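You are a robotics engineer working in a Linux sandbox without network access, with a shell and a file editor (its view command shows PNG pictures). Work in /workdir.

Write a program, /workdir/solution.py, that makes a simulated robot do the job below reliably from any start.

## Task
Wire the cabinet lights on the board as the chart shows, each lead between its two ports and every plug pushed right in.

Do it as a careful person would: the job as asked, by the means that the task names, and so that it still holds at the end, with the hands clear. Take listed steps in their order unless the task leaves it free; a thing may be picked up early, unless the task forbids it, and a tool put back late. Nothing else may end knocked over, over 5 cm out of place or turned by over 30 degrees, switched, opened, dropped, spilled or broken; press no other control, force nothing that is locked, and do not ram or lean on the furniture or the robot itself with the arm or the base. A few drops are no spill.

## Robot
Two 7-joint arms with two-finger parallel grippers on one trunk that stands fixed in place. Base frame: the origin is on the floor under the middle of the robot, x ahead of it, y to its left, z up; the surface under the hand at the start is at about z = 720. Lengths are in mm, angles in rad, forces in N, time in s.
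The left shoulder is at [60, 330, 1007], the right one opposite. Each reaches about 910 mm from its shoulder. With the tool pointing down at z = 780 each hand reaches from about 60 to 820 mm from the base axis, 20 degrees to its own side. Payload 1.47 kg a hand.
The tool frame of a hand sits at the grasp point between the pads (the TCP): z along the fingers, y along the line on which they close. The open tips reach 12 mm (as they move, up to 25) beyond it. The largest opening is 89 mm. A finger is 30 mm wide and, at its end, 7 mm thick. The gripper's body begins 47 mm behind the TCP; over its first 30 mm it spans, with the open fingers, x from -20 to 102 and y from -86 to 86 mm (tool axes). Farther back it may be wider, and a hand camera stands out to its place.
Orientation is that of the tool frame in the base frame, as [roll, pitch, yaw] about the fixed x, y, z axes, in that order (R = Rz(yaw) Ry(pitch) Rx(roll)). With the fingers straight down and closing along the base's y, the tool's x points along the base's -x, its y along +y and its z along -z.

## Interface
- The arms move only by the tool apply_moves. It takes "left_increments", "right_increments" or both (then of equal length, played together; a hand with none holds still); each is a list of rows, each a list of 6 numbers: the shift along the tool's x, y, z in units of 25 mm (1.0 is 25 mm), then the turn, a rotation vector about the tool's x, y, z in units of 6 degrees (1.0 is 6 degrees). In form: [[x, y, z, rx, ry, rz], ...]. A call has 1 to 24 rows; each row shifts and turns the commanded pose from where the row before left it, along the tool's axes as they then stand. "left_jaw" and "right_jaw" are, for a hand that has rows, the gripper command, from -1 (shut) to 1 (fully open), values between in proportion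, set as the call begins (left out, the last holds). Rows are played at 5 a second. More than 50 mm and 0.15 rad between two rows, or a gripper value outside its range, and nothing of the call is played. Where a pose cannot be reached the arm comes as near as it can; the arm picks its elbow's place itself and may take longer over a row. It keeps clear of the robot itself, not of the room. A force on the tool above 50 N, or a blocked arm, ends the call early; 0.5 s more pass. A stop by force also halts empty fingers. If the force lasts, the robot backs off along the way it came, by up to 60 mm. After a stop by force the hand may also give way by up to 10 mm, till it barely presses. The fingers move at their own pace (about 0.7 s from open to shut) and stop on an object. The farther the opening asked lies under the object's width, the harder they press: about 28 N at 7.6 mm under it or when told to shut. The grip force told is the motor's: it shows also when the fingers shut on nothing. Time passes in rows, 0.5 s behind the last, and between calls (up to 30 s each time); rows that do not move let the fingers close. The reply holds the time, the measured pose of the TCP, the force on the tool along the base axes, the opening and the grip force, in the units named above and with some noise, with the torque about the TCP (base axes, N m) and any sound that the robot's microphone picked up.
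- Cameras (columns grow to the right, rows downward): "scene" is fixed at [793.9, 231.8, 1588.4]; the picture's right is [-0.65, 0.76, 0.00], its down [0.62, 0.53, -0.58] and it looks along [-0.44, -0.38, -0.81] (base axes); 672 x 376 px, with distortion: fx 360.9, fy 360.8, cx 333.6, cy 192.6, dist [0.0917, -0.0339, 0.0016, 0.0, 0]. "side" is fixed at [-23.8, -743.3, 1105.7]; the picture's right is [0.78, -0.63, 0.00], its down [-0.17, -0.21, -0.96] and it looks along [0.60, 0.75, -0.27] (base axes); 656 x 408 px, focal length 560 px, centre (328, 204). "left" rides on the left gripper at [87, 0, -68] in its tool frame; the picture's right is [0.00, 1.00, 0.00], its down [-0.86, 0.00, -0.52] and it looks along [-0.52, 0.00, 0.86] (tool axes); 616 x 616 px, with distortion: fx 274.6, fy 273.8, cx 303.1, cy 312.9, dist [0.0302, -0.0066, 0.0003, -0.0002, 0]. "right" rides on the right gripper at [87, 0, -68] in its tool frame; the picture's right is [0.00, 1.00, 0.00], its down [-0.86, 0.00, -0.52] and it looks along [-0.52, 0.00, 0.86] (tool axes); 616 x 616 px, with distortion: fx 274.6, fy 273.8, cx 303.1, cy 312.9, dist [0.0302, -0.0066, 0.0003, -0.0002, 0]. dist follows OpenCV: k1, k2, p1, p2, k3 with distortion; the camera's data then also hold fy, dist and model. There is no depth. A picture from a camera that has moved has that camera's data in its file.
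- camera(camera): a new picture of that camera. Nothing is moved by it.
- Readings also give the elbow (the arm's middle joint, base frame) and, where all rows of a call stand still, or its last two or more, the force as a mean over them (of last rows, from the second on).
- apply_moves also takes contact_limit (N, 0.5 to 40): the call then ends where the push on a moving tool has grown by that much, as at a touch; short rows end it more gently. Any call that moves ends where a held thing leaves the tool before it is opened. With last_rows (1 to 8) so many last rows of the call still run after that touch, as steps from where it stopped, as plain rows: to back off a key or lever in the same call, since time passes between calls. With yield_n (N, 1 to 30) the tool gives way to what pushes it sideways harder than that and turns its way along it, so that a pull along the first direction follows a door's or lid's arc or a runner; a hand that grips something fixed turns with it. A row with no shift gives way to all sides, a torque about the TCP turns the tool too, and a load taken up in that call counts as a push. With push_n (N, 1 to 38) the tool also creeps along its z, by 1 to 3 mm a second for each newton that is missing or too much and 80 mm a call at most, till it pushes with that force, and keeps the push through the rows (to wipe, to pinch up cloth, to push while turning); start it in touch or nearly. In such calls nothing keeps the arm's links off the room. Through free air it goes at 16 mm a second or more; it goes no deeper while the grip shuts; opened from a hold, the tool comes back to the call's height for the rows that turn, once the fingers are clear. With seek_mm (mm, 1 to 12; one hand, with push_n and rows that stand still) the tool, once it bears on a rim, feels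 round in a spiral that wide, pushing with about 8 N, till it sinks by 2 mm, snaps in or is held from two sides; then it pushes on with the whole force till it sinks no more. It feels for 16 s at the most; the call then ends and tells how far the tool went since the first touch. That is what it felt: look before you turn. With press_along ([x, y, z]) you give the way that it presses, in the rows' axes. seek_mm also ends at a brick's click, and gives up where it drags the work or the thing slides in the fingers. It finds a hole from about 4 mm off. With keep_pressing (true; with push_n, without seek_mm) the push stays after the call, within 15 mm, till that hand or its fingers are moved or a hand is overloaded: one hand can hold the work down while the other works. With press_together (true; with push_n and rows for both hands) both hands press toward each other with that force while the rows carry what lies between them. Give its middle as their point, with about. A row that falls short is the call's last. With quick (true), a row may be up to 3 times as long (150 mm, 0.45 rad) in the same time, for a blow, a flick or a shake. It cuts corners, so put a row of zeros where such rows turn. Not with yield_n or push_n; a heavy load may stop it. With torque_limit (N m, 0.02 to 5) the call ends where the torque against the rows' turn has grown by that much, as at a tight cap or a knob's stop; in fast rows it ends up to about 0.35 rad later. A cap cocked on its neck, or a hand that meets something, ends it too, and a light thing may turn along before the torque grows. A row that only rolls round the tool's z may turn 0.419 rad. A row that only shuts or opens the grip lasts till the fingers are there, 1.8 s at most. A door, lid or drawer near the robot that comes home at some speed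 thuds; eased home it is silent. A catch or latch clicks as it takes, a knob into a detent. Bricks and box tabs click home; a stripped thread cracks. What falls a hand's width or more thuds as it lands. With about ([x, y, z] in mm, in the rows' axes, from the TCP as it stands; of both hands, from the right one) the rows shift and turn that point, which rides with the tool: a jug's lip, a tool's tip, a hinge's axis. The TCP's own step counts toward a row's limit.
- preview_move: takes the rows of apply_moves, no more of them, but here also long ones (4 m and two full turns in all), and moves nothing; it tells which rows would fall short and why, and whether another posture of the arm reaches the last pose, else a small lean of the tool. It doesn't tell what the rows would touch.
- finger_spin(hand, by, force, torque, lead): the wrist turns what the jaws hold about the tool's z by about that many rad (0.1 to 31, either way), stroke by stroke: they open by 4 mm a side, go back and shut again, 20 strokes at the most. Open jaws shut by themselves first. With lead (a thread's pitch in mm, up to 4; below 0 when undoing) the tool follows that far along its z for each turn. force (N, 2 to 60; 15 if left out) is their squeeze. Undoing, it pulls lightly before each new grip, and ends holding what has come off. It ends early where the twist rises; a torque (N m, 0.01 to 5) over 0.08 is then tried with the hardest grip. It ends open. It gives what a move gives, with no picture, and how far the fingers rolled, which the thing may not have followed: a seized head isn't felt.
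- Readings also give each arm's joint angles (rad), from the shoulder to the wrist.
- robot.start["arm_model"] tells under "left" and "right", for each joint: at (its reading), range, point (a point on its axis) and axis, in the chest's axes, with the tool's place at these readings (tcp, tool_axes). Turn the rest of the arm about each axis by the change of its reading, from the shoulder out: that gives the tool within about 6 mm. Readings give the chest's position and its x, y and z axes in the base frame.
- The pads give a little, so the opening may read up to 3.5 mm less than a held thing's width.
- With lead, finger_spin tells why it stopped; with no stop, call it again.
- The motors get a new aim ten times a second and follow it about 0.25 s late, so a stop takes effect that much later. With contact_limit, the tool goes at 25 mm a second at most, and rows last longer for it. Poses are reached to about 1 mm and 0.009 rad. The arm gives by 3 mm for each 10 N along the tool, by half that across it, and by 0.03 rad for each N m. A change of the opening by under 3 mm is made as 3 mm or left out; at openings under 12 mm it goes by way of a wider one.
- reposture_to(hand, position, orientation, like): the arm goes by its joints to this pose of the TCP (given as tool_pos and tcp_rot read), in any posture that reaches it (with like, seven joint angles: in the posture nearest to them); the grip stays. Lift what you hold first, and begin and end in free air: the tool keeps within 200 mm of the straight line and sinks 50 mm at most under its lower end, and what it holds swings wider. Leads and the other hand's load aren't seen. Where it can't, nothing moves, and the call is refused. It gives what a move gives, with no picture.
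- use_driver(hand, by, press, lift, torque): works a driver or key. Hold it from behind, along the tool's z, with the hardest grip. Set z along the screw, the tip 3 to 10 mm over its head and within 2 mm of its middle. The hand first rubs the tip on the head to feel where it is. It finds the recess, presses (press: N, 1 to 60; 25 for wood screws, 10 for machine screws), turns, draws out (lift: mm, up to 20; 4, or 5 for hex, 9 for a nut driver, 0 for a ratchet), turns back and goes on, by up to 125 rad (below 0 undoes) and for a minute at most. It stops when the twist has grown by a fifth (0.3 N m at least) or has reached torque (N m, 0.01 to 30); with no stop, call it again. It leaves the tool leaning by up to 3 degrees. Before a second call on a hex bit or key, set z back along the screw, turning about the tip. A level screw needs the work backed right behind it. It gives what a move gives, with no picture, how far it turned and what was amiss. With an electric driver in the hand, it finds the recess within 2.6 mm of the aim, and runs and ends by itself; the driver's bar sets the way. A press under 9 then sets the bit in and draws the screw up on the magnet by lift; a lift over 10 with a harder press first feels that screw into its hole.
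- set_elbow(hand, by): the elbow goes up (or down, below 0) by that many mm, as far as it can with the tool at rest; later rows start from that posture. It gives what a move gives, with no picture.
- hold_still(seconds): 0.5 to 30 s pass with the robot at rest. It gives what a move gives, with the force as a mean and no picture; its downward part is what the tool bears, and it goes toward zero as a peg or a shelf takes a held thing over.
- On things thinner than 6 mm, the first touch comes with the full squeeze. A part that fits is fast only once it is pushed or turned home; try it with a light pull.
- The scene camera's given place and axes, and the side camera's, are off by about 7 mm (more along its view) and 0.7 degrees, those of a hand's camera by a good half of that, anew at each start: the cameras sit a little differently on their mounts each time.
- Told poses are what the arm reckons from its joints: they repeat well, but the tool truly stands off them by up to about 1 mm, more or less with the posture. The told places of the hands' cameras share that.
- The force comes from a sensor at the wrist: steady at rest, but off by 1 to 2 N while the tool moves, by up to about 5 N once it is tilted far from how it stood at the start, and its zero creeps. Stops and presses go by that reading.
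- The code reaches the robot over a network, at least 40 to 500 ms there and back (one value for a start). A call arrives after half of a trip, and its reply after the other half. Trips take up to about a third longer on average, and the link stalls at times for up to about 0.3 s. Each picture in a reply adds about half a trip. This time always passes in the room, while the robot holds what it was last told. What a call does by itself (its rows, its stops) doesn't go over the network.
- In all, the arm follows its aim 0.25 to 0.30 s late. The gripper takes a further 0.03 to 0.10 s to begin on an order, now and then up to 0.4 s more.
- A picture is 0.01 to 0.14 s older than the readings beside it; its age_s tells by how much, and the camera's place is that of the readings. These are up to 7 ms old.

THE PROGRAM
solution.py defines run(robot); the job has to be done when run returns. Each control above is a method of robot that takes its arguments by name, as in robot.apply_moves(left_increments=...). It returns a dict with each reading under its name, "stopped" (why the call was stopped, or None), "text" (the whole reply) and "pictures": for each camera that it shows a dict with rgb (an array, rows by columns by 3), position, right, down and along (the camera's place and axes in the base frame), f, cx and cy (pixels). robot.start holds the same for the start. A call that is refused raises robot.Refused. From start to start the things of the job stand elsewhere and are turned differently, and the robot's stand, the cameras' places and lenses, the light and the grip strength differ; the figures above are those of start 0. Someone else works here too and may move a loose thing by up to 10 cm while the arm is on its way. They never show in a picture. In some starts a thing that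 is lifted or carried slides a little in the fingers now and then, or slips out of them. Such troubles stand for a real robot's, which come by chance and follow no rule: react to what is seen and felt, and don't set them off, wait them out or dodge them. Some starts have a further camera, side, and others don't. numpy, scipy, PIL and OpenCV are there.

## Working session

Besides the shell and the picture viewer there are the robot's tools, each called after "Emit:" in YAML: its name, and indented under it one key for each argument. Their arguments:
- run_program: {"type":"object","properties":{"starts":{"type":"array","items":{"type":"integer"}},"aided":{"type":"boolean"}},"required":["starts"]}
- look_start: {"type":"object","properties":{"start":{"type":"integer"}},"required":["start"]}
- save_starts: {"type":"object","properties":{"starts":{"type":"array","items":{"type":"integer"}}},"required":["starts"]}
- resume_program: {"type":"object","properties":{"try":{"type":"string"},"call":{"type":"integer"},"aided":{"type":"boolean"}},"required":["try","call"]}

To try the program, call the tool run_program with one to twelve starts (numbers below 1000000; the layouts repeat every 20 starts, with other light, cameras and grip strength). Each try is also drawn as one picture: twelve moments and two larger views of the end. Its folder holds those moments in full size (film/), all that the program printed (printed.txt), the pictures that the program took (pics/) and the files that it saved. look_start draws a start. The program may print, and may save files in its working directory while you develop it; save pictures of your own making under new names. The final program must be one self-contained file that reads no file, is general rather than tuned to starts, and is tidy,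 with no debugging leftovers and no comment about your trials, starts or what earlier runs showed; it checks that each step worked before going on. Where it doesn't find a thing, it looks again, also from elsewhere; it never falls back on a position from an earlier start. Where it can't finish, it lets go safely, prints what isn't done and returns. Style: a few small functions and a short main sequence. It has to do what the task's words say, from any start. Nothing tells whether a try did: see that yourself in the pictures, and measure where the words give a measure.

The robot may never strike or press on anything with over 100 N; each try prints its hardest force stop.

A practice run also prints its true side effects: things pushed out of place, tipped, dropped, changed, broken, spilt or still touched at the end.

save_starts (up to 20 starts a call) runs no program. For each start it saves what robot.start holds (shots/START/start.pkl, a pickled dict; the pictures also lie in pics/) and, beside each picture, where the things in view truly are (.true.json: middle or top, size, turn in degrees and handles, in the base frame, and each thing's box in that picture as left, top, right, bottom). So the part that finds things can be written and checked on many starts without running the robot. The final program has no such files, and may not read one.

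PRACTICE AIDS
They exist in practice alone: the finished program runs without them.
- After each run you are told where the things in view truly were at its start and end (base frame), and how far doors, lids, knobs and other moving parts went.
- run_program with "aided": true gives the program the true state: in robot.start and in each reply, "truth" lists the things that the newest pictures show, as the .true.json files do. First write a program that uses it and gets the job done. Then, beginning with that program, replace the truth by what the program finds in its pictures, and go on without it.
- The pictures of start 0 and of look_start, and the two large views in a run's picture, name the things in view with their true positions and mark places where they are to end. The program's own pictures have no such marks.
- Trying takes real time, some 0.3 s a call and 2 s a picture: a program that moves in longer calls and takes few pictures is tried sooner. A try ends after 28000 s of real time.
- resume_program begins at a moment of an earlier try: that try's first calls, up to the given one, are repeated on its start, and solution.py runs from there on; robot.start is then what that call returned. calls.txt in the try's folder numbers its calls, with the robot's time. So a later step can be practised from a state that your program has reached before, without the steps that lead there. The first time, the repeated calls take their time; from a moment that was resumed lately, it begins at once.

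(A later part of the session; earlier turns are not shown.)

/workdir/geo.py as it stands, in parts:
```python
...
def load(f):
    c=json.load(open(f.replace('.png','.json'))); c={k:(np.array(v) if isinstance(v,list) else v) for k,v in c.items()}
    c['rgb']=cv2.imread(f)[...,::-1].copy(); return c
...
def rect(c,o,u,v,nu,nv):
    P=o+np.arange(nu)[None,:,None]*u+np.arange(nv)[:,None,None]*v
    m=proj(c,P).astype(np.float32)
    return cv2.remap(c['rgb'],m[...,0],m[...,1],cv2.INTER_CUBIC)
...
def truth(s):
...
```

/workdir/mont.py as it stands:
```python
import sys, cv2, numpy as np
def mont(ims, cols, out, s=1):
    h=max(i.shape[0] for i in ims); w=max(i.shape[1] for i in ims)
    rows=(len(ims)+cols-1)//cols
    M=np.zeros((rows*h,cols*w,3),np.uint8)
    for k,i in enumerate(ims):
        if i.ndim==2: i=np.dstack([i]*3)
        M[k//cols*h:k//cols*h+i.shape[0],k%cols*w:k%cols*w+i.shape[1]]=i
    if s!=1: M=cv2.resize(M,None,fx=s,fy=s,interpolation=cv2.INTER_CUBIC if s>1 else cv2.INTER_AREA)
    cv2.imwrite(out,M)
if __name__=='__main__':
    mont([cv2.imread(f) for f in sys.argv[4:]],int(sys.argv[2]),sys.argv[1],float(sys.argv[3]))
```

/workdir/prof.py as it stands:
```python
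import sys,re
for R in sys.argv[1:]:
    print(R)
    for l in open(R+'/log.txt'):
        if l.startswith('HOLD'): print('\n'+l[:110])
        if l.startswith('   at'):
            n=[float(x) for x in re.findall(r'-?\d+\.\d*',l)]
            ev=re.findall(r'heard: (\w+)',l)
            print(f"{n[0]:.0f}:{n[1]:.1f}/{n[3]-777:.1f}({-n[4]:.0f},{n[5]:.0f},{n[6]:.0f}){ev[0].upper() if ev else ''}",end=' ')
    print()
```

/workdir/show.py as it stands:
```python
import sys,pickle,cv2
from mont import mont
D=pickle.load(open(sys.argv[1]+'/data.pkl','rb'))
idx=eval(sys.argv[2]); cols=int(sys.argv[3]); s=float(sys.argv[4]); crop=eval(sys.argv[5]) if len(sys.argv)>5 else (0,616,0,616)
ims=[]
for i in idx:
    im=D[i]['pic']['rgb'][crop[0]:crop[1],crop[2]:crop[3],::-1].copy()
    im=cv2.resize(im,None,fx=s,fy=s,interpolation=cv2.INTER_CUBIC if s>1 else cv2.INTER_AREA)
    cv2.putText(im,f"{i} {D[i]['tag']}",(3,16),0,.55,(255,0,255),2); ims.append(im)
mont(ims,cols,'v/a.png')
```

View /workdir/v/a.png

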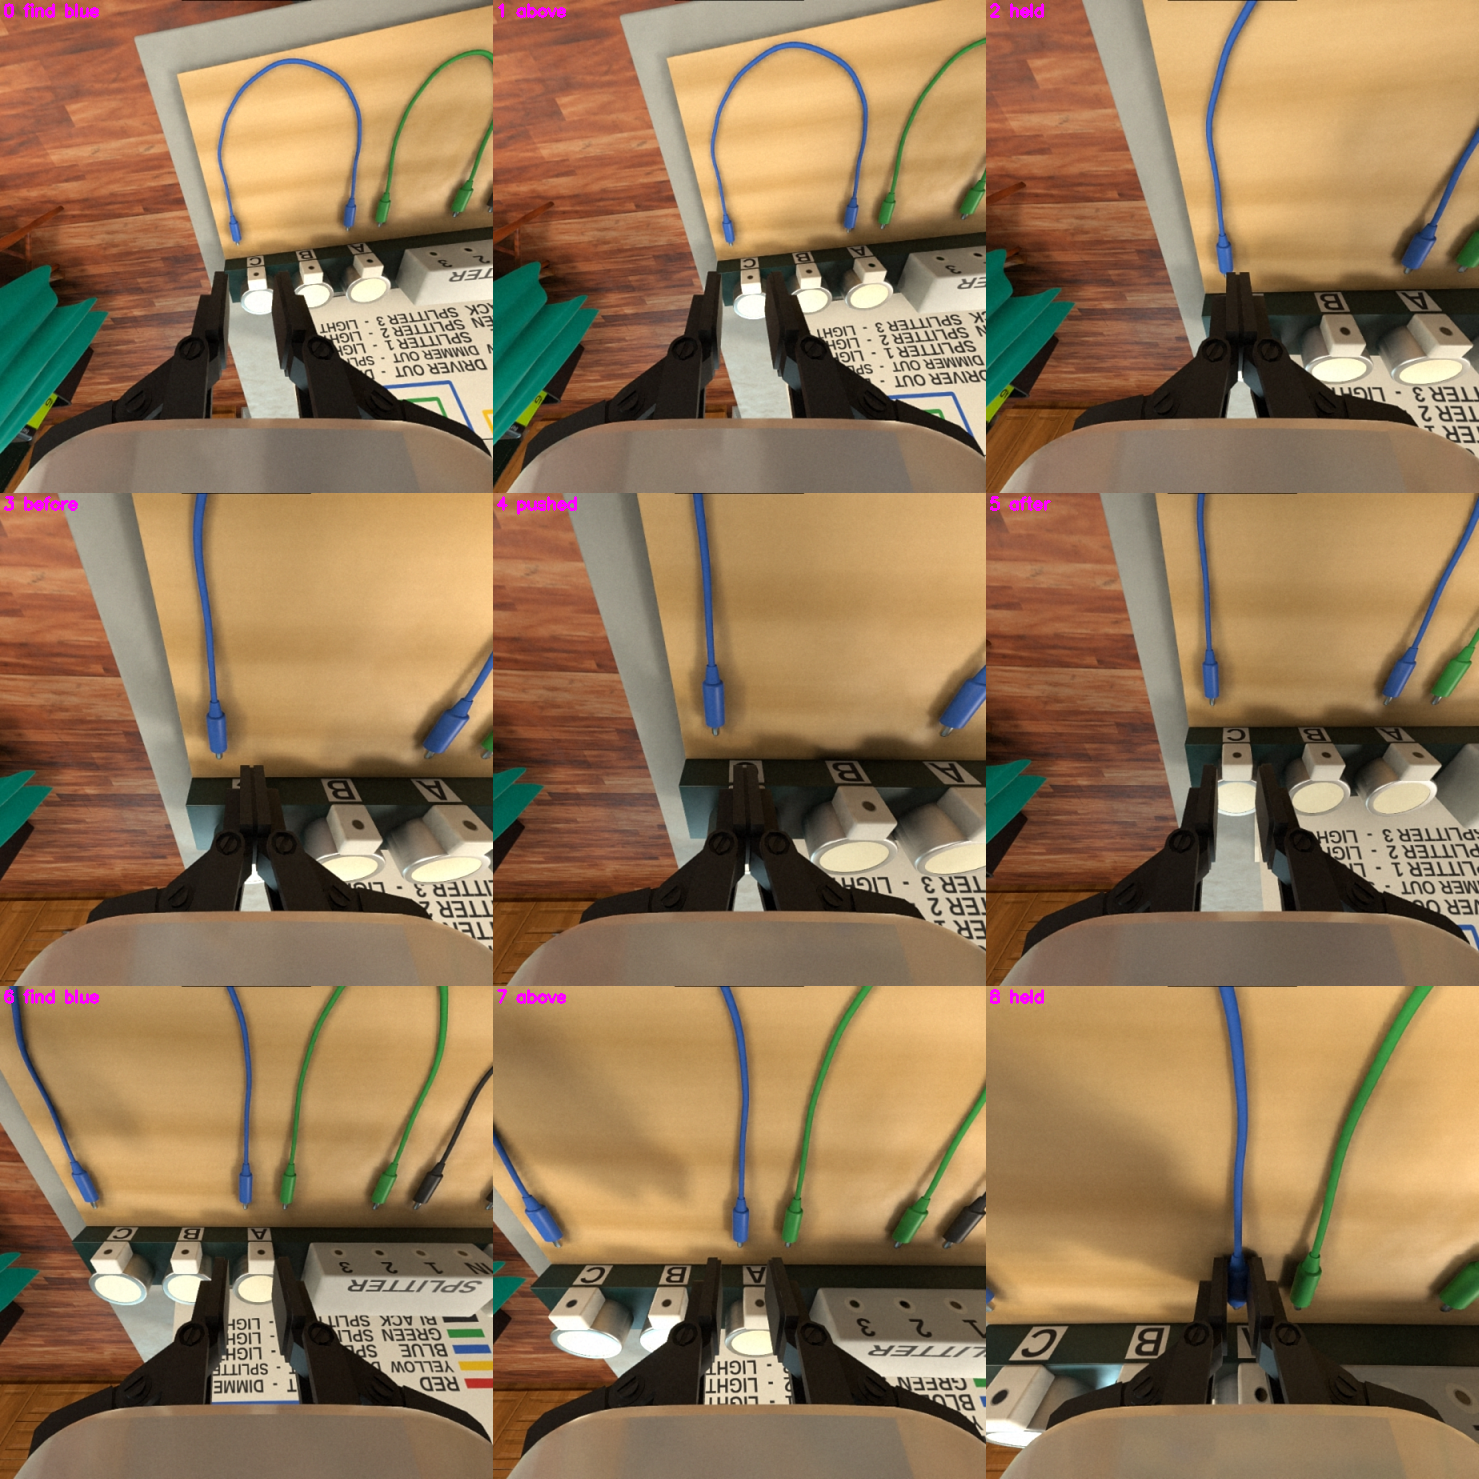

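```bash
cd /workdir && python show.py runs/005_start0 "[12,13,14,15,18,19,20,21,42,43,44,45]" 4 1.5 "(240,500,190,430)"; python prof.py runs/006_start0 runs/006_start1 runs/006_start10
```

```text
runs/006_start0

HOLD [-125.2  -20.   756.4] [-12.4  18.3  35.1] 62.4 []

64:63.6/0.9(1,-0,0) 66:65.5/0.6(0,-0,0) 67:67.1/0.2(1,-0,0) 68:68.8/0.5(-0,-6,-1) 70:68.9/0.5(2,-4,0) 72:70.3/0.3(4,-4,3) 73:70.5/0.4(6,-4,2) 74:71.2/0.3(8,-4,5) 76:72.6/0.6(10,-4,5) 78:73.0/0.6(13,-4,7) 79:73.3/0.0(15,-4,8) 80:74.1/0.3(17,-4,7) 82:74.4/0.2(19,-3,8) 84:74.8/0.0(21,-4,9) 85:75.8/-0.5(22,-4,10) 86:76.7/-1.1(23,-4,9) 88:84.9/-1.7(8,-3,1) 90:84.9/-1.7(10,-4,2) 91:85.0/-1.6(13,-4,4) 92:85.1/-1.6(17,-4,6) 94:85.2/-1.5(20,-4,7) 96:85.4/-1.5(23,-4,9) 97:85.9/-1.7(26,-4,10) 98:86.9/-2.3(26,-5,8) 97:86.9/-2.3(24,-5,7) 95:86.9/-2.4(19,-4,4) 92:86.9/-2.5(12,-4,1) 90:86.8/-2.6(7,-3,-1) 88:86.8/-2.7(3,-3,-3) 86:86.6/-2.8(-3,-3,-6) 84:86.6/-3.0(-10,-1,-11) 81:84.4/-2.4(-7,-2,-9) 79:80.0/0.0(0,-0,0) 77:77.9/0.2(0,-0,0) 74:75.1/0.4(0,-1,0) 72:73.4/0.4(0,-0,0) 70:70.8/0.2(-0,-0,0) 68:67.8/0.0(0,-0,-0) 66:66.1/0.6(0,-0,0) 63:64.6/0.3(0,-0,0) 61:61.8/0.2(0,-1,0) 
HOLD [-124.8  -30.1  757.2] [ 0.3 -0.3 -0.2] 134.3 ['stops so far: 1, the hardest at 56 N', 'stopped in row 4 
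64:64.2/0.1(-0,0,-0) 66:65.6/0.2(-0,0,0) 67:66.9/0.1(-0,0,0) 68:69.2/0.3(-0,0,0) 70:70.3/0.0(0,0,0) 72:71.7/-0.2(-0,0,0) 73:72.2/0.5(2,-2,1) 74:72.6/0.5(4,-2,1) 76:73.4/0.4(6,-2,2) 78:74.1/0.7(7,-1,3) 79:74.4/0.8(10,-1,4) 80:75.4/0.8(11,-0,4) 82:75.8/0.6(13,-0,5) 84:76.2/0.6(15,0,6) 85:76.9/0.3(18,1,7) 86:77.5/0.1(20,1,8) 88:78.1/-0.3(22,2,9) 90:78.3/-0.3(24,2,10) 91:85.6/-0.4(12,1,4) 92:85.7/-0.4(14,1,5) 94:85.8/-0.3(16,2,6) 96:86.8/-0.5(20,2,8) 97:87.9/-0.4(19,2,6) 98:89.3/-0.5(19,2,6)SNAP 97:89.7/-0.6(18,2,8) 95:89.7/-0.6(10,1,3) 92:89.7/-0.7(8,-0,2) 90:89.6/-0.7(3,-0,-0) 88:89.4/-0.8(-2,-2,-3) 86:89.3/-0.9(-6,-3,-4) 84:89.2/-1.0(-10,-3,-7) 81:86.1/-0.9(-10,-3,-7) 79:86.0/-1.0(-14,-3,-9) 77:84.6/-0.9(-15,-3,-9) 74:82.3/-0.8(-14,-2,-8) 72:82.1/-0.9(-18,-2,-10) 70:78.9/-1.1(-17,-2,-10) 68:69.5/0.6(0,0,-0)POP 66:66.9/0.1(-0,-0,0) 63:64.4/0.1(-0,0,0) 61:62.0/0.5(0,0,0) 
runs/006_start1

HOLD [-124.9  -20.6  757. ] [-14.8  19.9  34.7] 59.9 []

64:63.0/1.0(-0,0,-0) 66:65.5/0.2(0,0,-0) 67:66.7/-0.2(0,0,-0) 68:68.6/0.0(0,-0,0) 70:69.3/0.1(3,-1,1) 72:70.2/0.0(5,-0,2) 73:70.6/0.0(6,-0,2) 74:71.4/0.1(8,-1,4) 76:72.3/0.0(10,-0,4) 78:72.7/0.0(12,0,5) 79:73.2/0.3(15,-1,6) 80:73.7/0.3(17,-0,7) 82:74.3/0.2(20,-0,8) 84:81.1/0.0(6,-0,2) 85:81.2/0.0(10,0,4) 86:81.3/0.1(14,-0,6) 88:81.4/0.2(18,0,8) 90:81.6/0.3(22,0,9) 91:85.7/0.0(16,-0,7)SNAP 92:85.9/0.0(18,0,8) 94:86.0/0.0(21,-0,9) 96:86.3/-0.1(24,-0,10) 97:86.4/0.1(29,0,12) 98:93.9/-0.1(14,-0,6) 97:93.8/-0.2(10,-0,5) 95:93.7/-0.3(5,-0,2) 92:93.5/-0.4(-2,-1,-2) 90:93.4/-0.5(-8,-1,-4) 88:93.0/-0.9(-14,-1,-6) 86:92.0/-1.1(-15,-1,-7) 84:87.7/-0.9(-6,-1,-3) 81:82.2/-0.6(-0,0,-0)POP 79:80.1/-0.2(-0,0,-1) 77:77.3/-0.3(-0,0,-0) 74:75.3/0.1(-0,0,-1) 72:73.3/0.3(-0,0,-0) 70:70.9/0.2(-0,0,-0) 68:68.9/-0.1(-0,-0,-0) 66:66.0/0.3(-0,0,-0) 63:64.4/0.2(0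,0,-0) 61:61.1/0.0(-0,0,-0) 
HOLD [-125.3  -29.8  756.3] [-17.2 -12.3  35.9] 127.6 []

64:64.6/1.0(0,0,-0) 66:66.0/0.4(0,0,-0) 67:67.4/0.9(0,0,-0) 68:69.5/0.7(-0,0,-0) 70:70.8/0.9(-0,0,-0) 72:72.1/0.6(0,0,-0) 73:74.1/0.5(0,1,-1) 74:74.6/0.2(1,2,-2) 76:76.2/0.2(2,3,-1) 78:77.0/0.2(3,3,-0) 79:77.9/0.1(5,4,-0) 80:78.8/0.3(7,4,1) 82:79.3/0.3(9,4,1) 84:80.7/0.2(9,5,1) 85:82.8/0.4(9,5,1)SNAP 86:83.6/0.3(9,5,1) 88:84.0/0.3(12,6,2) 90:84.1/0.4(15,7,3) 91:84.5/0.5(21,9,6) 92:84.7/0.5(23,10,7) 94:92.3/0.2(6,2,-0) 96:92.4/0.2(11,3,2) 97:92.5/0.3(14,4,3) 98:92.6/0.3(17,5,4) 97:92.6/0.3(14,4,3) 95:92.5/0.2(8,3,1) 92:92.4/0.1(2,0,-2) 90:92.2/-0.1(-3,-1,-3) 88:92.0/-0.2(-9,-3,-5) 86:89.8/-0.4(-9,-4,-5) 84:86.9/-0.1(-5,-2,-4) 81:82.3/0.8(0,0,-0)POP 79:80.7/0.9(-0,0,-0) 77:77.8/1.1(-0,0,-0) 74:76.1/1.2(-0,0,-0) 72:73.5/0.8(-0,0,-0) 70:71.3/0.5(0,0,-0) 68:69.4/1.0(-0,0,-0) 66:66.9/1.5(0,0,-0) 63:64.1/0.3(-0,0,-0) 61:62.2/1.2(-0,0,-0) 
runs/006_start10

HOLD [-125.4  -20.9  756.5] [-9.7 19.8 35.9] 67.4 []

64:62.6/0.5(-0,0,0) 66:64.8/0.4(-0,0,0) 67:66.7/0.5(-0,-0,-0) 68:67.6/1.0(-0,0,-0) 70:69.2/0.1(1,-2,-1) 72:70.3/0.1(2,-2,-1) 73:70.9/-0.1(3,-2,0) 74:72.0/0.0(4,-2,1) 76:73.0/0.3(6,-2,1) 78:73.6/0.0(8,-2,3) 79:74.4/0.4(10,-2,4) 80:74.7/0.4(12,-2,5) 82:76.8/0.3(11,-2,4) 84:78.6/0.3(11,-2,4)SNAP 85:79.1/0.1(13,-2,5) 86:79.2/0.1(16,-2,6) 88:79.4/0.1(21,-2,8) 90:79.6/0.1(23,-3,9) 91:80.1/0.2(25,-3,11) 92:88.6/-0.1(8,-3,2) 94:88.7/-0.1(12,-3,5) 96:88.8/0.0(16,-2,6) 97:88.9/0.0(18,-3,8) 98:89.0/0.1(23,-3,10) 97:89.0/0.0(18,-3,7) 95:89.0/0.0(15,-4,6) 92:88.9/-0.1(9,-4,3) 90:88.8/-0.2(4,-3,1) 88:88.7/-0.3(-2,-3,-2) 86:88.6/-0.4(-7,-2,-4) 84:87.9/-0.8(-11,-2,-6) 81:85.3/-0.9(-11,-2,-8) 79:78.6/0.6(-0,0,0)POP 77:76.8/0.0(-0,-0,0) 74:74.7/0.2(-0,0,0) 72:72.8/0.4(-1,-0,1) 70:69.6/0.7(-0,0,-0) 68:68.5/1.0(-0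,-0,0) 66:65.1/0.3(0,-0,0) 63:64.0/1.0(-0,0,0) 
HOLD [-125.1  -30.1  756.6] [-3.5 -2.4 10.5] 148.4 ['stops so far: 1, the hardest at 77 N', 'stopped in row 2 
64:64.3/1.0(-0,0,-1) 66:65.8/1.1(0,0,-1) 67:67.0/1.0(0,0,-1) 68:69.0/1.2(0,0,-1) 70:69.7/1.2(-0,0,-1) 72:71.3/1.4(-0,0,-1) 73:72.8/1.2(2,0,-0) 74:74.1/1.1(3,0,-0) 76:74.6/1.2(5,1,0) 78:75.3/1.3(6,1,1) 79:75.9/1.4(7,2,2) 80:76.6/1.1(9,2,2) 82:77.3/0.9(10,2,3) 84:80.5/1.0(8,2,2)SNAP 85:81.2/1.1(9,2,2) 86:81.2/1.1(12,2,4) 88:81.4/1.1(15,3,5) 90:81.7/0.9(19,4,7) 91:81.9/0.6(20,4,7) 92:82.3/0.4(22,5,8) 94:90.1/-0.2(11,4,4) 96:90.1/-0.1(12,3,3) 97:90.2/-0.1(15,5,4) 98:90.3/0.0(18,4,6) 97:90.3/-0.1(15,4,4) 95:90.2/-0.1(10,3,2) 92:90.2/-0.2(8,2,1) 90:90.1/-0.3(3,1,-1) 88:89.9/-0.4(-2,-0,-4) 86:89.8/-0.5(-7,-1,-7) 84:88.6/-0.3(-9,-2,-8) 81:82.3/-0.3(-1,-0,-4)POP 79:79.9/1.3(-0,-0,-1) 77:77.3/1.2(-0,-0,-1) 74:75.2/0.9(-0,-0,-1) 72:72.9/1.1(-0,-0,-1) 70:71.2/1.2(-0,-0,-1) 68:68.8/0.8(-0,0,-1) 66:66.5/1.0(-0,0,-1) 63:64.2/1.2(-0,0,-1) 61:61.9/1.5(-0,0,-1) 
```

View /workdir/v/a.png

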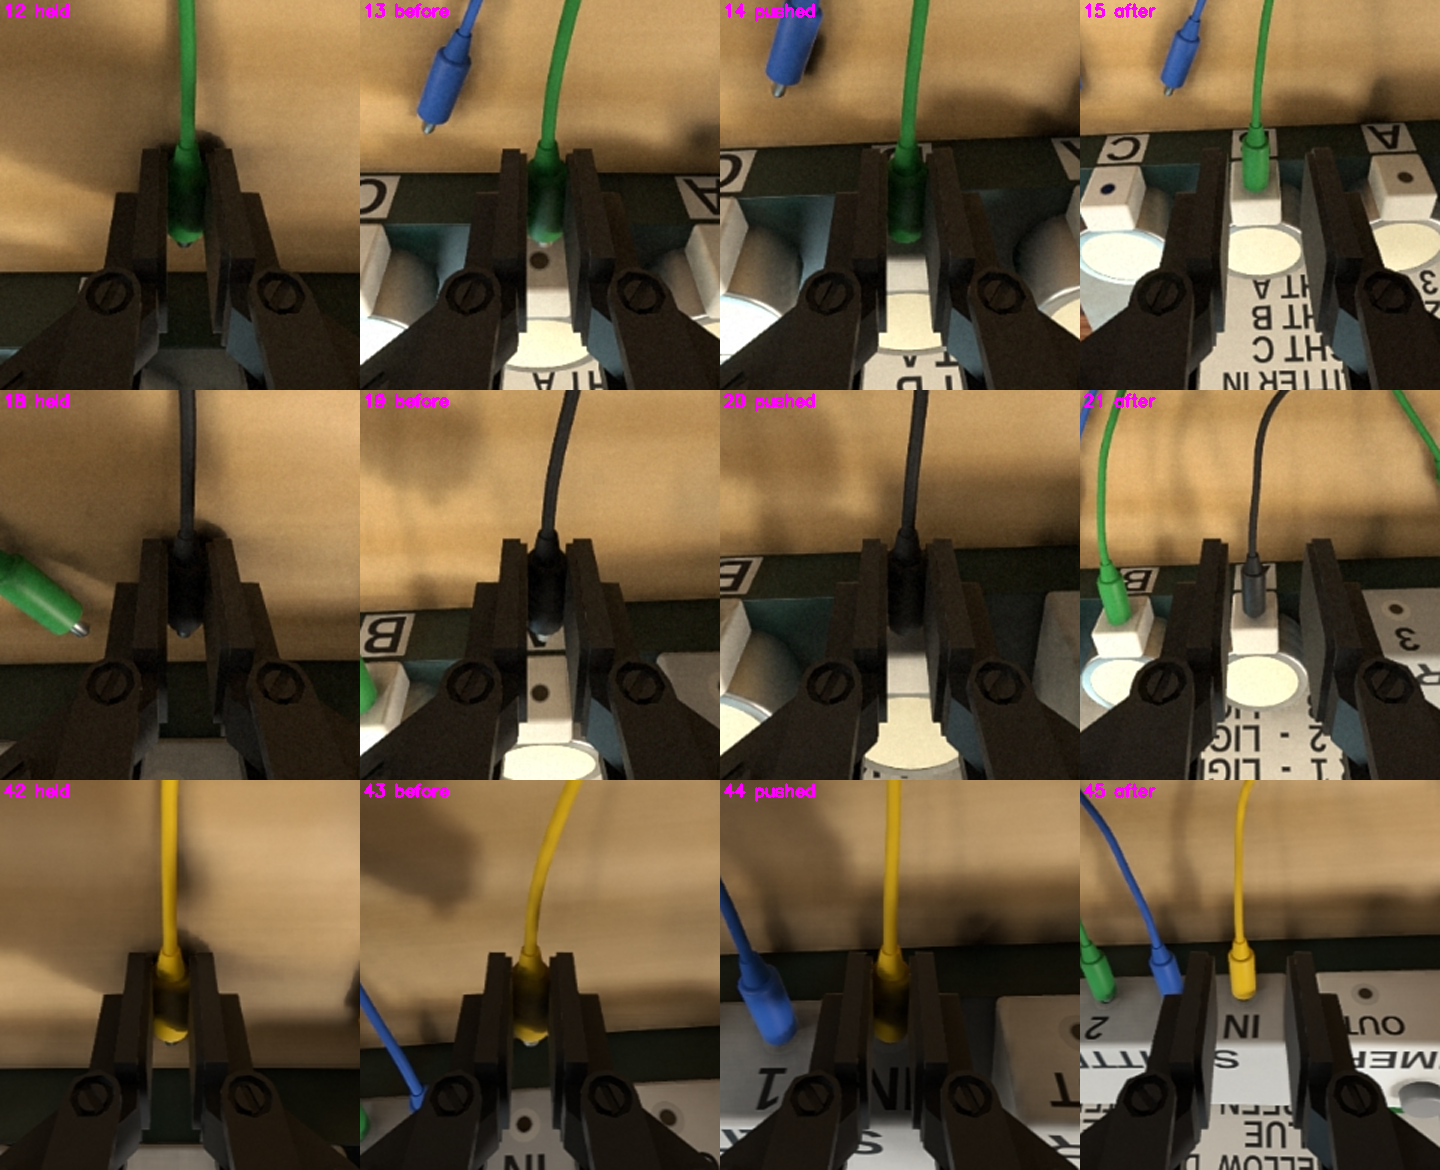

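```bash
cd /workdir && grep -A1 -B3 "^HOLD" runs/006_start10/log.txt | cut -c1-330 | head -14; grep -B1 "^   at" runs/006_start10/log.txt | sed -n '1,40p' | cut -c1-150 | awk 'NR%6==1||NR%6==2'; head -30 runs/006_start10/calls.txt | cut -c1-200; tail -n 30 runs/006_start10/printed.txt | cut -c1-300
```

```text
go left [ 308.4 -121.2  830. ] err [-0.1 -0.8  0.2] [ 0.1 -0.1  0.2] F [ 0.4 -0.4 -0.4] gap 0.0  61.5 [ 1.2  0.3 -0.2  2.2  0.2  0.5 -2.1]
go left [ 308.4 -121.2  766. ] err [-0.4 -0.7  0.4] [ 0.  -0.1  0.1] F [ 0.5 -0.4 -0.2] gap 0.0  63.0 [ 1.2  0.4 -0.1  2.2  0.3  0.4 -2.2]
go left [ 308.4 -121.2  745. ] err [-0.5 -0.6 11.7] [ 0.  -0.1  0.1] F [ 0.4 -0.3 -0.2] gap 0.0 stopped in row 5 (left hand): the force on the tool changed by as much 64.9 [ 1.2  0.4 -0.1  2.2  0.3  0.4 -2.2]
HOLD [-125.4  -20.9  756.5] [-9.7 19.8 35.9] 67.4 []
shot 3 before red(28,305,738;0,90) red(28,235,738;1,90) yel(28,194,738;0,90) yel(29,124,738;1,90) blu(29,-155,738;0,90) blu(42,-284,777;1,91) gre(28,-26,738;0,90) gre(29,-116,738;0,90) bla(28,84,738;0,90) bla(29,14,738;1,90)
--
go right [ 307.7 -131.2  830. ] err [-0.8 -0.4 -1. ] [ 0.  -0.   0.1] F [0.1 0.  0.2] gap 0.0  143.9 [ 1.4 -0.5 -0.9  2.9 -0.5  0.5 -2. ]
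go right [ 307.7 -131.2  766. ] err [-0.9 -0.  -0.3] [0.  0.2 0.3] F [0.3 0.3 0.6] gap 0.0  145.4 [ 1.8 -0.2 -1.2  2.9 -0.2  0.2 -2.2]
go right [ 307.7 -131.2  745. ] err [-0.6 -0.2 11.4] [-0.9  0.4  0.1] F [-7.2 -4.  13.2] gap 0.0 stopped in row 5 (right hand): the force on the tool changed by as muc 147.2 [ 2.  -0.1 -1.4  2.9 -0.1  0.2 -2.3]
HOLD [-125.1  -30.1  756.6] [-3.5 -2.4 10.5] 148.4 ['stops so far: 1, the hardest at 77 N', 'stopped in row 2 (right hand): the force on the tool passed its limit at 77 N (the readings are from after the stop); the commanded pose is now the measured one']
shot 9 before red(31,297,738;38,90) red(42,159,776;0,90) yel(30,193,738;1,90) yel(32,123,738;1,90) blu(37,-157,738;1,90) blu(34,-284,738;13,90) gre(34,-28,738;1,90) gre(36,-117,738;1,90) bla(32,82,738;1,90) bla(34,12,738;1,90)
go right [ 459.2 -395.4  798.1] err [-1.4  0.4  0.2] [0.  0.  0.3] F [0.  0.1 0.2] gap 12.2  69.1 [ 1.4 -0.7 -1.7  2.5 -1.1  0.7 -2.5]
   at 64.0 [  62.6 -283.7  777.5] [0.  0.1 0.2] [-0.2  0.   0. ] h [-125.3  -21.   756.5] [-9.9 19.9 36.3] []
go right [ 463.7 -395.7  798.1] err [-0.9  0.2  0.7] [ 0.  -0.1  0.3] F [ 0.   0.1 -0.1] gap 12.2  72.4 [ 1.5 -0.7 -1.7  2.5 -1.1  0.7 -2.5]
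   at 68.5 [  67.6 -283.8  778. ] [ 0.   0.1 -0.1] [-0.3 -0.1 -0.1] h [-125.3  -21.1  756.5] [-9.7 19.6 36. ] []
go right [ 468.2 -396.   798.1] err [-2.2 -0.3 -0.4] [-0.1  0.1  0.2] F [-2.8 -1.7  0.2] gap 12.2  75.8 [ 1.5 -0.7 -1.7  2.5 -1.1  0.8 -2.5]
   at 73.0 [  70.9 -284.4  776.9] [-2.8 -1.7  0.2] [-0.7  0.6 -0.6] h [-125.1  -21.1  756.6] [-9.5 19.5 35.9] []
go right [ 472.7 -396.3  798.1] err [-4.  -0.1 -0.3] [-0.1  0.4  0.2] F [-8.5 -1.5  3.1] gap 12.2  79.2 [ 1.5 -0.7 -1.7  2.5 -1.1  0.8 -2.5]
   at 77.5 [  73.6 -284.4  777. ] [-8.5 -1.5  3.1] [-0.2  1.  -0.6] h [-125.1  -21.2  756.6] [-8.7 18.  35.1] []
go right [ 477.2 -396.6  798.1] err [-5.3 -0.1 -0. ] [-0.1  0.5  0.1] F [-11.2  -2.    4.3] gap 12.2  82.6 [ 1.5 -0.7 -1.7  2.4 -1.1  0.8 -2.5]
   at 82.0 [  76.8 -284.5  777.3] [-11.2  -2.    4.3] [-0.5  1.2 -0.6] h [-125.   -21.2  756.6] [-8.4 17.7 34.5] []
go right [ 481.6 -396.9  798.1] err [-7.3  0.1 -0.2] [-0.2  0.6  0.3] F [-15.5  -2.2   6. ] gap 12.2  86.0 [ 1.5 -0.7 -1.7  2.4 -1.1  0.8 -2.5]
   at 86.5 [  79.2 -284.4  777.1] [-15.5  -2.2   6. ] [-0.8  1.  -0.5] h [-124.9  -21.3  756.6] [-8.1 17.4 34.4] []
go right [ 486.1 -397.1  798.1] err [-10.9   0.1  -0.1] [-0.2  1.5  0.2] F [-25.4  -2.6  10.7] gap 12.2  89.3 [ 1.5 -0.7 -1.7  2.4 -1.1  0.8 -2.5]
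   at 91.0 [  80.1 -284.6  777.2] [-25.4  -2.6  10.7] [-1.1  3.4 -0.7] h [-124.7  -21.5  756.6] [-7.6 16.7 33.7] []
1 1.9 s reposture_to
2 4.2 s reposture_to
3 7.1 s apply_moves
4 7.5 s camera
5 9.6 s apply_moves
6 9.9 s camera
7 12.2 s apply_moves
8 12.6 s camera
9 14.7 s apply_moves
10 15.0 s camera
11 17.3 s apply_moves
12 17.7 s camera
13 19.9 s apply_moves
14 20.3 s camera
15 22.9 s apply_moves
16 25.7 s apply_moves
17 26.1 s camera
18 28.2 s apply_moves
19 28.6 s camera
20 32.0 s apply_moves
21 32.4 s camera
22 34.6 s apply_moves
23 34.9 s camera
24 37.2 s apply_moves
25 37.6 s camera
26 39.7 s apply_moves
27 40.0 s camera
28 42.7 s apply_moves
29 47.5 s apply_moves
30 47.8 s camera
```

```bash
cd /workdir && cat > t7.py <<'E'
import pickle,numpy as np
from geo import truth
np.set_printoptions(precision=2,suppress=True,linewidth=200)
S=pickle.load(open('shots/0/start.pkl','rb'))
print(S['arm_model']['right'] if isinstance(S['arm_model'],dict) else S['arm_model'])
print([k for k in S])
for s in range(20):
    S=pickle.load(open(f'shots/{s}/start.pkl','rb'))
    o,R,T=truth(s)
    d=lambda sg,x,y: np.hypot(*((o+R@[x,y,0])[:2]-[60,sg*330]))
    print(s,o[:2],round(np.degrees(np.arctan2(R[1,0],R[0,0])),1),'R:',[int(d(-1,x,y)) for x,y in((57,-284),(25,15),(57,9),(57,-29))],'L:',[int(d(1,x,y)) for x,y in((57,-67),(57,-29),(57,47),(-128,-84))],np.array(S['left_joint angles'])[[0,1,2,6]],np.array(S['right_joint angles'])[[0,1,2,6]])
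E
python t7.py
```

```text
{'at': [1.38248, -0.58137, -0.83392, 2.19789, -0.42761, 1.37759, -2.41554], 'range': [[-3.05433, 3.05433], [-2.02458, 2.05949], [-3.05433, 3.05433], [-0.05236, 3.15905], [-3.05433, 3.05433], [-1.65806, 3.10669], [-3.05433, 3.05433]], 'point': [[60.0, -330.0, 0.0], [60.0, -330.0, 0.0], [29.9, -488.0, 244.9], [73.6, -466.4, 264.2], [356.6, -258.5, 267.9], [356.6, -258.5, 267.9], [413.5, -208.1, 170.9]], 'axis': [[0.0, 0.0, 1.0], [-0.9823, 0.1873, 0.0], [-0.1028, -0.5394, 0.8358], [-0.5442, 0.7338, 0.4067], [0.7346, 0.6509, -0.1916], [-0.6633, 0.7484, -0.0004], [0.0005, -0.0001, -1.0]], 'slides': [False, False, False, False, False, False, False], 'tcp': [413.6, -208.1, 21.1], 'tool_axes': [[-1.0, 0.0009, -0.0005], [0.0009, 1.0, -0.0001], [0.0005, -0.0001, -1.0]]}
['stopped', 'text', 'clock', 'left_tool_pos', 'left_tcp_rot', 'left_wrist_force', 'left_moment', 'left_finger_gap', 'left_gripper_force', 'left_joint angles', 'left_elbow', 'right_tool_pos', 'right_tcp_rot', 'right_wrist_force', 'right_moment', 'right_finger_gap', 'right_gripper_force', 'right_joint angles', 'right_elbow', 'chest position', 'chest axes', 'pictures', 'arm_model']
0 [470. -69.] 1.1 R: [472, 515, 539, 522] L: [659, 633, 583, 562] [ 0.7  -0.21 -0.23 -2.66] [ 1.38 -0.58 -0.83 -2.42]
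1 [633. -80.] -3.3 R: [614, 654, 680, 664] L: [788, 768, 731, 656] [ 0.7  -0.22 -0.23 -2.66] [ 1.36 -0.64 -0.79 -2.42]
2 [441.  87.] 0.8 R: [461, 592, 611, 586] L: [536, 515, 478, 415] [-1.44 -0.43  1.    2.57] [ 0.52  0.02  0.09 -2.54]
3 [525. -53.] 1.2 R: [527, 570, 595, 578] L: [689, 664, 619, 579] [ 0.69 -0.27 -0.25 -2.68] [ 1.47 -0.45 -0.86 -2.43]
4 [520. -41.] -0.5 R: [514, 572, 596, 578] L: [677, 653, 610, 561] [ 0.68 -0.3  -0.26 -2.69] [ 1.43 -0.47 -0.89 -2.43]
5 [449. -67.] -0.4 R: [444, 498, 522, 503] L: [643, 616, 567, 546] [ 1.31 -0.27 -0.86 -2.61] [ 1.44 -0.44 -0.87 -2.44]
6 [633.  52.] -2.1 R: [626, 717, 740, 720] L: [717, 700, 673, 568] [ 1.18 -0.73 -0.66 -2.49] [ 0.5  -0.09  0.02 -2.62]
7 [535.  70.] -3.1 R: [528, 649, 669, 645] L: [622, 605, 576, 480] [ 1.17 -0.52 -0.82 -2.67] [ 1.06 -0.38 -0.38 -2.42]
8 [529.  92.] -0.4 R: [541, 659, 679, 656] L: [607, 589, 560, 467] [ 1.42 -0.84 -0.78 -2.33] [ 0.8  -0.25 -0.13 -2.46]
9 [476. -73.] 0.1 R: [474, 518, 542, 525] L: [666, 640, 591, 565] [ 0.7  -0.21 -0.23 -2.65] [ 1.11 -0.52 -0.44 -2.4 ]
10 [ 436. -110.] -3.5 R: [420, 464, 488, 470] L: [666, 639, 589, 570] [ 0.47 -0.12  0.03 -2.64] [ 1.52 -0.84 -0.86 -2.36]
11 [646.  93.] 0.7 R: [661, 751, 774, 754] L: [711, 695, 669, 561] [ 1.41 -0.89 -0.73 -2.34] [ 0.53 -0.07  0.   -2.61]
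12 [582.  20.] 3.2 R: [598, 657, 682, 664] L: [692, 670, 632, 565] [ 0.67 -0.33 -0.27 -2.7 ] [ 0.92 -0.17 -0.42 -2.61]
13 [479.  57.] -2.3 R: [475, 598, 617, 593] L: [584, 563, 529, 454] [ 1.19 -0.59 -0.69 -2.5 ] [ 0.86 -0.3  -0.2  -2.46]
14 [533. -75.] 1.1 R: [536, 566, 592, 577] L: [709, 684, 638, 601] [ 1.07 -0.44 -0.4  -2.42] [ 1.39 -0.57 -0.84 -2.41]
15 [574.  20.] 0.7 R: [578, 650, 674, 655] L: [684, 663, 627, 553] [ 1.81 -0.76 -1.44 -2.6 ] [ 1.76 -0.5  -1.18 -2.38]
16 [ 534. -119.] -4.1 R: [516, 547, 573, 557] L: [739, 715, 671, 624] [ 0.94 -0.17 -0.43 -2.6 ] [-1.14 -0.68  0.91  2.7 ]
17 [481.  -9.] -1.7 R: [470, 558, 580, 558] L: [626, 603, 562, 509] [ 0.63 -0.42 -0.26 -2.74] [ 1.44 -0.4  -0.89 -2.45]
18 [551.  37.] 0.9 R: [558, 642, 664, 644] L: [656, 635, 599, 525] [ 0.59 -0.53 -0.28 -2.78] [ 1.45 -0.37 -0.88 -2.46]
19 [551.  17.] -0.8 R: [547, 630, 653, 632] L: [666, 646, 610, 535] [-0.46  0.35  0.77 -2.79] [ 1.06 -0.37 -0.37 -2.42]
```

```bash
cd /workdir && cat > t8.py <<'E'
import pickle,numpy as np,cv2,glob
from geo import *
np.set_printoptions(precision=2,suppress=True,linewidth=200)
ims=[]
for s in range(20):
    o,R,T=truth(s)
    row=[]
    for side in('left','right'):
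        c=load(f'shots/{s}/pics/000_{side}.png') if glob.glob(f'shots/{s}/pics/000_{side}.png') else None
        im=rect(c,o+R@[-150,340,738],R@[0,-1.6,0],R@[1.6,0,0],425,160)
        row.append(im[...,::-1])
    ims+=row
mont(ims,4,'v/a.png',.9)
E
python t8.py; python - <<'E'
import pickle
D=pickle.load(open('/workdir/runs/003_start2/data.pkl','rb')); print(len(D),D[0].keys())
E
```

```text
Traceback (most recent call last):
  File "<stdin>", line 2, in <module>
KeyError: 0
```

View /workdir/v/a.png

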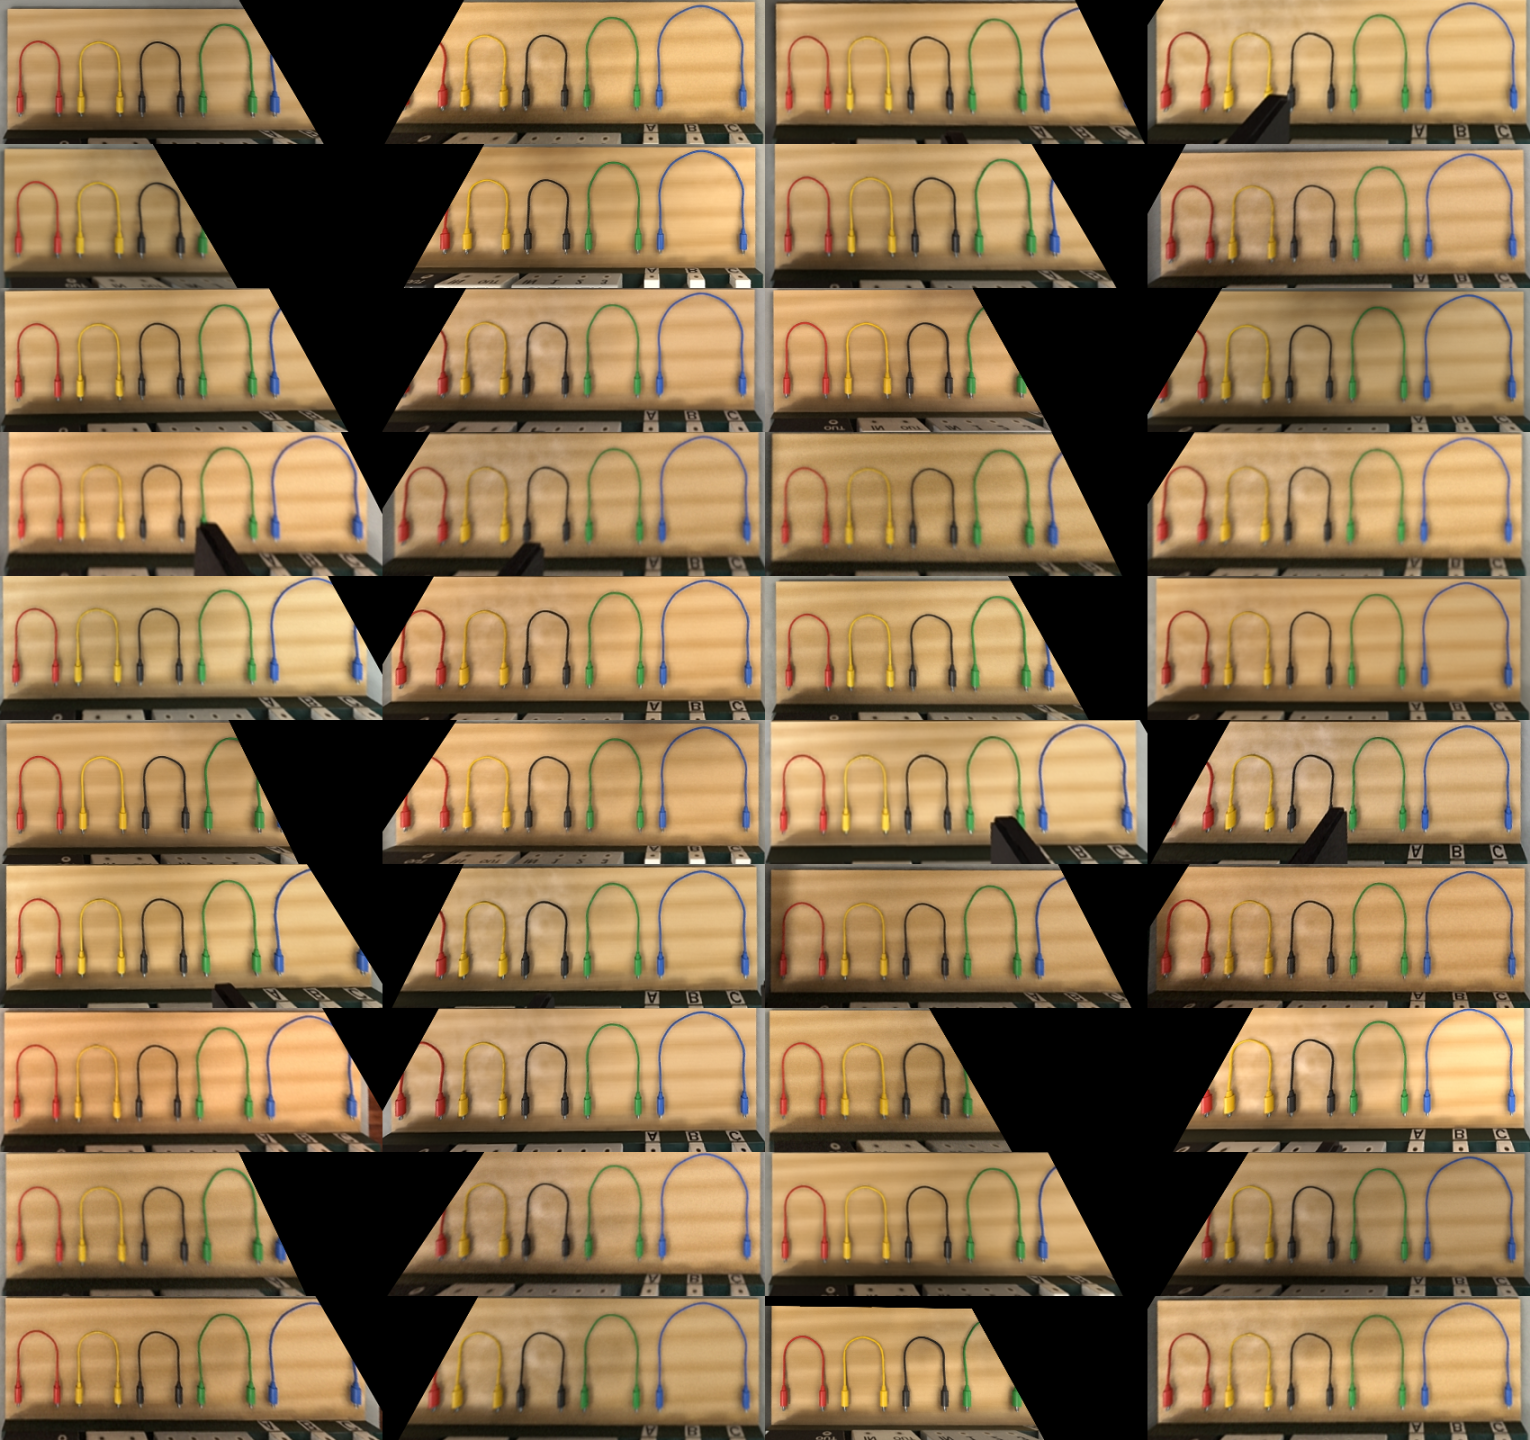

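```bash
cd /workdir && python - <<'E'
import pickle
D=pickle.load(open('/workdir/runs/003_start2/data.pkl','rb'))
for k,v in D.items(): print(k,type(v), (len(v), v[0].keys() if isinstance(v,list) and isinstance(v[0],dict) else '') if hasattr(v,'__len__') else v)
E
sed -n '/def run/,$p' runs/003_start2/solution.py | head -40; cat t5.py | head -30
```

```text
data <class 'list'> (30, dict_keys(['side', 'tag', 'p', 'R', 'gap', 'q', 'cam']))
T <class 'list'> (16, dict_keys(['name', 'centre', 'corners', 'top_z']))
def run(robot):
    T = robot.start['truth']
    b = [t for t in T if t['name']=='lighting board'][0]
    B = rz(np.radians(b['yaw']+90)); o = np.array([*b['centre'][:2], 0])
    arms = {1:Arm(robot,'left'), -1:Arm(robot,'right')}
    data=[]
    def shot(A,tag):
        r=robot.camera(camera=A.side)
        data.append(dict(side=A.side,tag=tag,p=A.p,R=A.R,gap=A.gap,q=A.r[A.side+'_joint angles'],cam=r['pictures'][A.side]))
    for s in (1,-1):
        arms[s].go([380,s*330,1000],rz(s*0.3)@DOWN)
    for s in (1,-1):
        A=arms[s]; yc=100 if s>0 else -110
        for (x,y,z,yaw,pitch,roll) in [(45,0,850,0,15,0),(50,30,850,30,15,0),(50,-30,850,-25,15,0),(80,0,870,0,-8,0),(20,0,820,0,35,0),(45,30,850,0,15,25),(45,-30,850,0,15,-25),(45,100,850,0,15,0),(45,-100,850,0,15,0),(40,0,950,0,10,0)]:
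            A.go(o+B@[x,yc+s*y,z],B@rz(np.radians(s*yaw))@rx(np.radians(s*roll))@ry(-np.radians(pitch))@DOWN,jaw=-0.5)
            print(A.r[A.side+'_joint angles'])
            shot(A,'survey')
        yy=300 if s>0 else -230
        A.go(o+B@[-60,yy,900],B@DOWN)
        print(A.r[A.side+'_joint angles'])
        shot(A,'high')
        yy=160 if s>0 else -230
        A.go(o+B@[-30,yy,800],B@DOWN,jaw=1)
        shot(A,'open')
        A.play([[0]*6]*3,jaw=-0.5); shot(A,'half')
        A.play([[0]*6]*3,jaw=-1); shot(A,'shut')
        A.go(o+B@[-20,yy,765],B@DOWN)
        r=A.go(o+B@[-20,yy,745],B@DOWN,step=2,contact_limit=3)
        print('touch',A.p,A.F); shot(A,'touch')
        A.go(o+B@[-20,yy,850],B@DOWN)
        A.go([380,s*330,1000],rz(s*0.3)@DOWN)
    pickle.dump(dict(data=data,T=T),open('data.pkl','wb'))
from geo import *
import sys
from scipy.optimize import least_squares
from scipy import ndimage as ndi
np.set_printoptions(precision=2,suppress=True,linewidth=200)
PY=np.array([225,166,116,52,14,-24,-62,-135,-207,-278.])
def holes(c,o,B,ys,z0=771,reach=13,res=.4):
    out={}
    n=int((reach+8)/res); g=np.arange(-n,n+1)*res
    k=np.arange(-17,18)*res; r=np.hypot(*np.meshgrid(k,k)); ang=np.arctan2(*np.meshgrid(k,k))
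    inner=(r<2.8).astype(np.float32); inner/=inner.sum()
    sect=[((r>4.3)&(r<6.2)&(np.cos(ang-a)>.9)).astype(np.float32) for a in np.arange(8)*np.pi/4]
    L=np.log(c['rgb'].astype(np.float32).mean(2)+10)
    for i,y in enumerate(ys):
        P=o+np.stack(np.broadcast_arrays(75,y+g[None,:],z0+g[:,None]),-1)@B.T
        m=proj(c,P).astype(np.float32)
        v=P[n,n]-c['position']; v/=np.linalg.norm(v)
        if m.min()<3 or m.max()>612 or v@B[:,0]<0.3: continue
        I=cv2.remap(L,m[...,0],m[...,1],cv2.INTER_CUBIC)
        mid=cv2.filter2D(I,-1,inner); S=np.array([cv2.filter2D(I,-1,s/s.sum()) for s in sect])
        sc=S.min(0)-mid-0.5*(S.max(0)-S.min(0)); sc[np.hypot(*np.meshgrid(g,g))>reach]=-1
        j=np.unravel_index(sc.argmax(),sc.shape)
        if sc[j]<0.03: continue
        # centroid of the dark disc
        cy,cx=j
        for it in range(3):
            rr=np.hypot(*np.meshgrid(np.arange(2*n+1)-cx,np.arange(2*n+1)-cy))*res
            w=np.clip((S.mean(0)[j]-I)/(S.mean(0)[j]-mid[j])*2-.5,0,1)*(rr<5)
            cy,cx=ndi.center_of_mass(w)
        out[i]=(proj(c,o+B@[75,y+(cx-n)*res,z0+(cy-n)*res]),sc[j])
```

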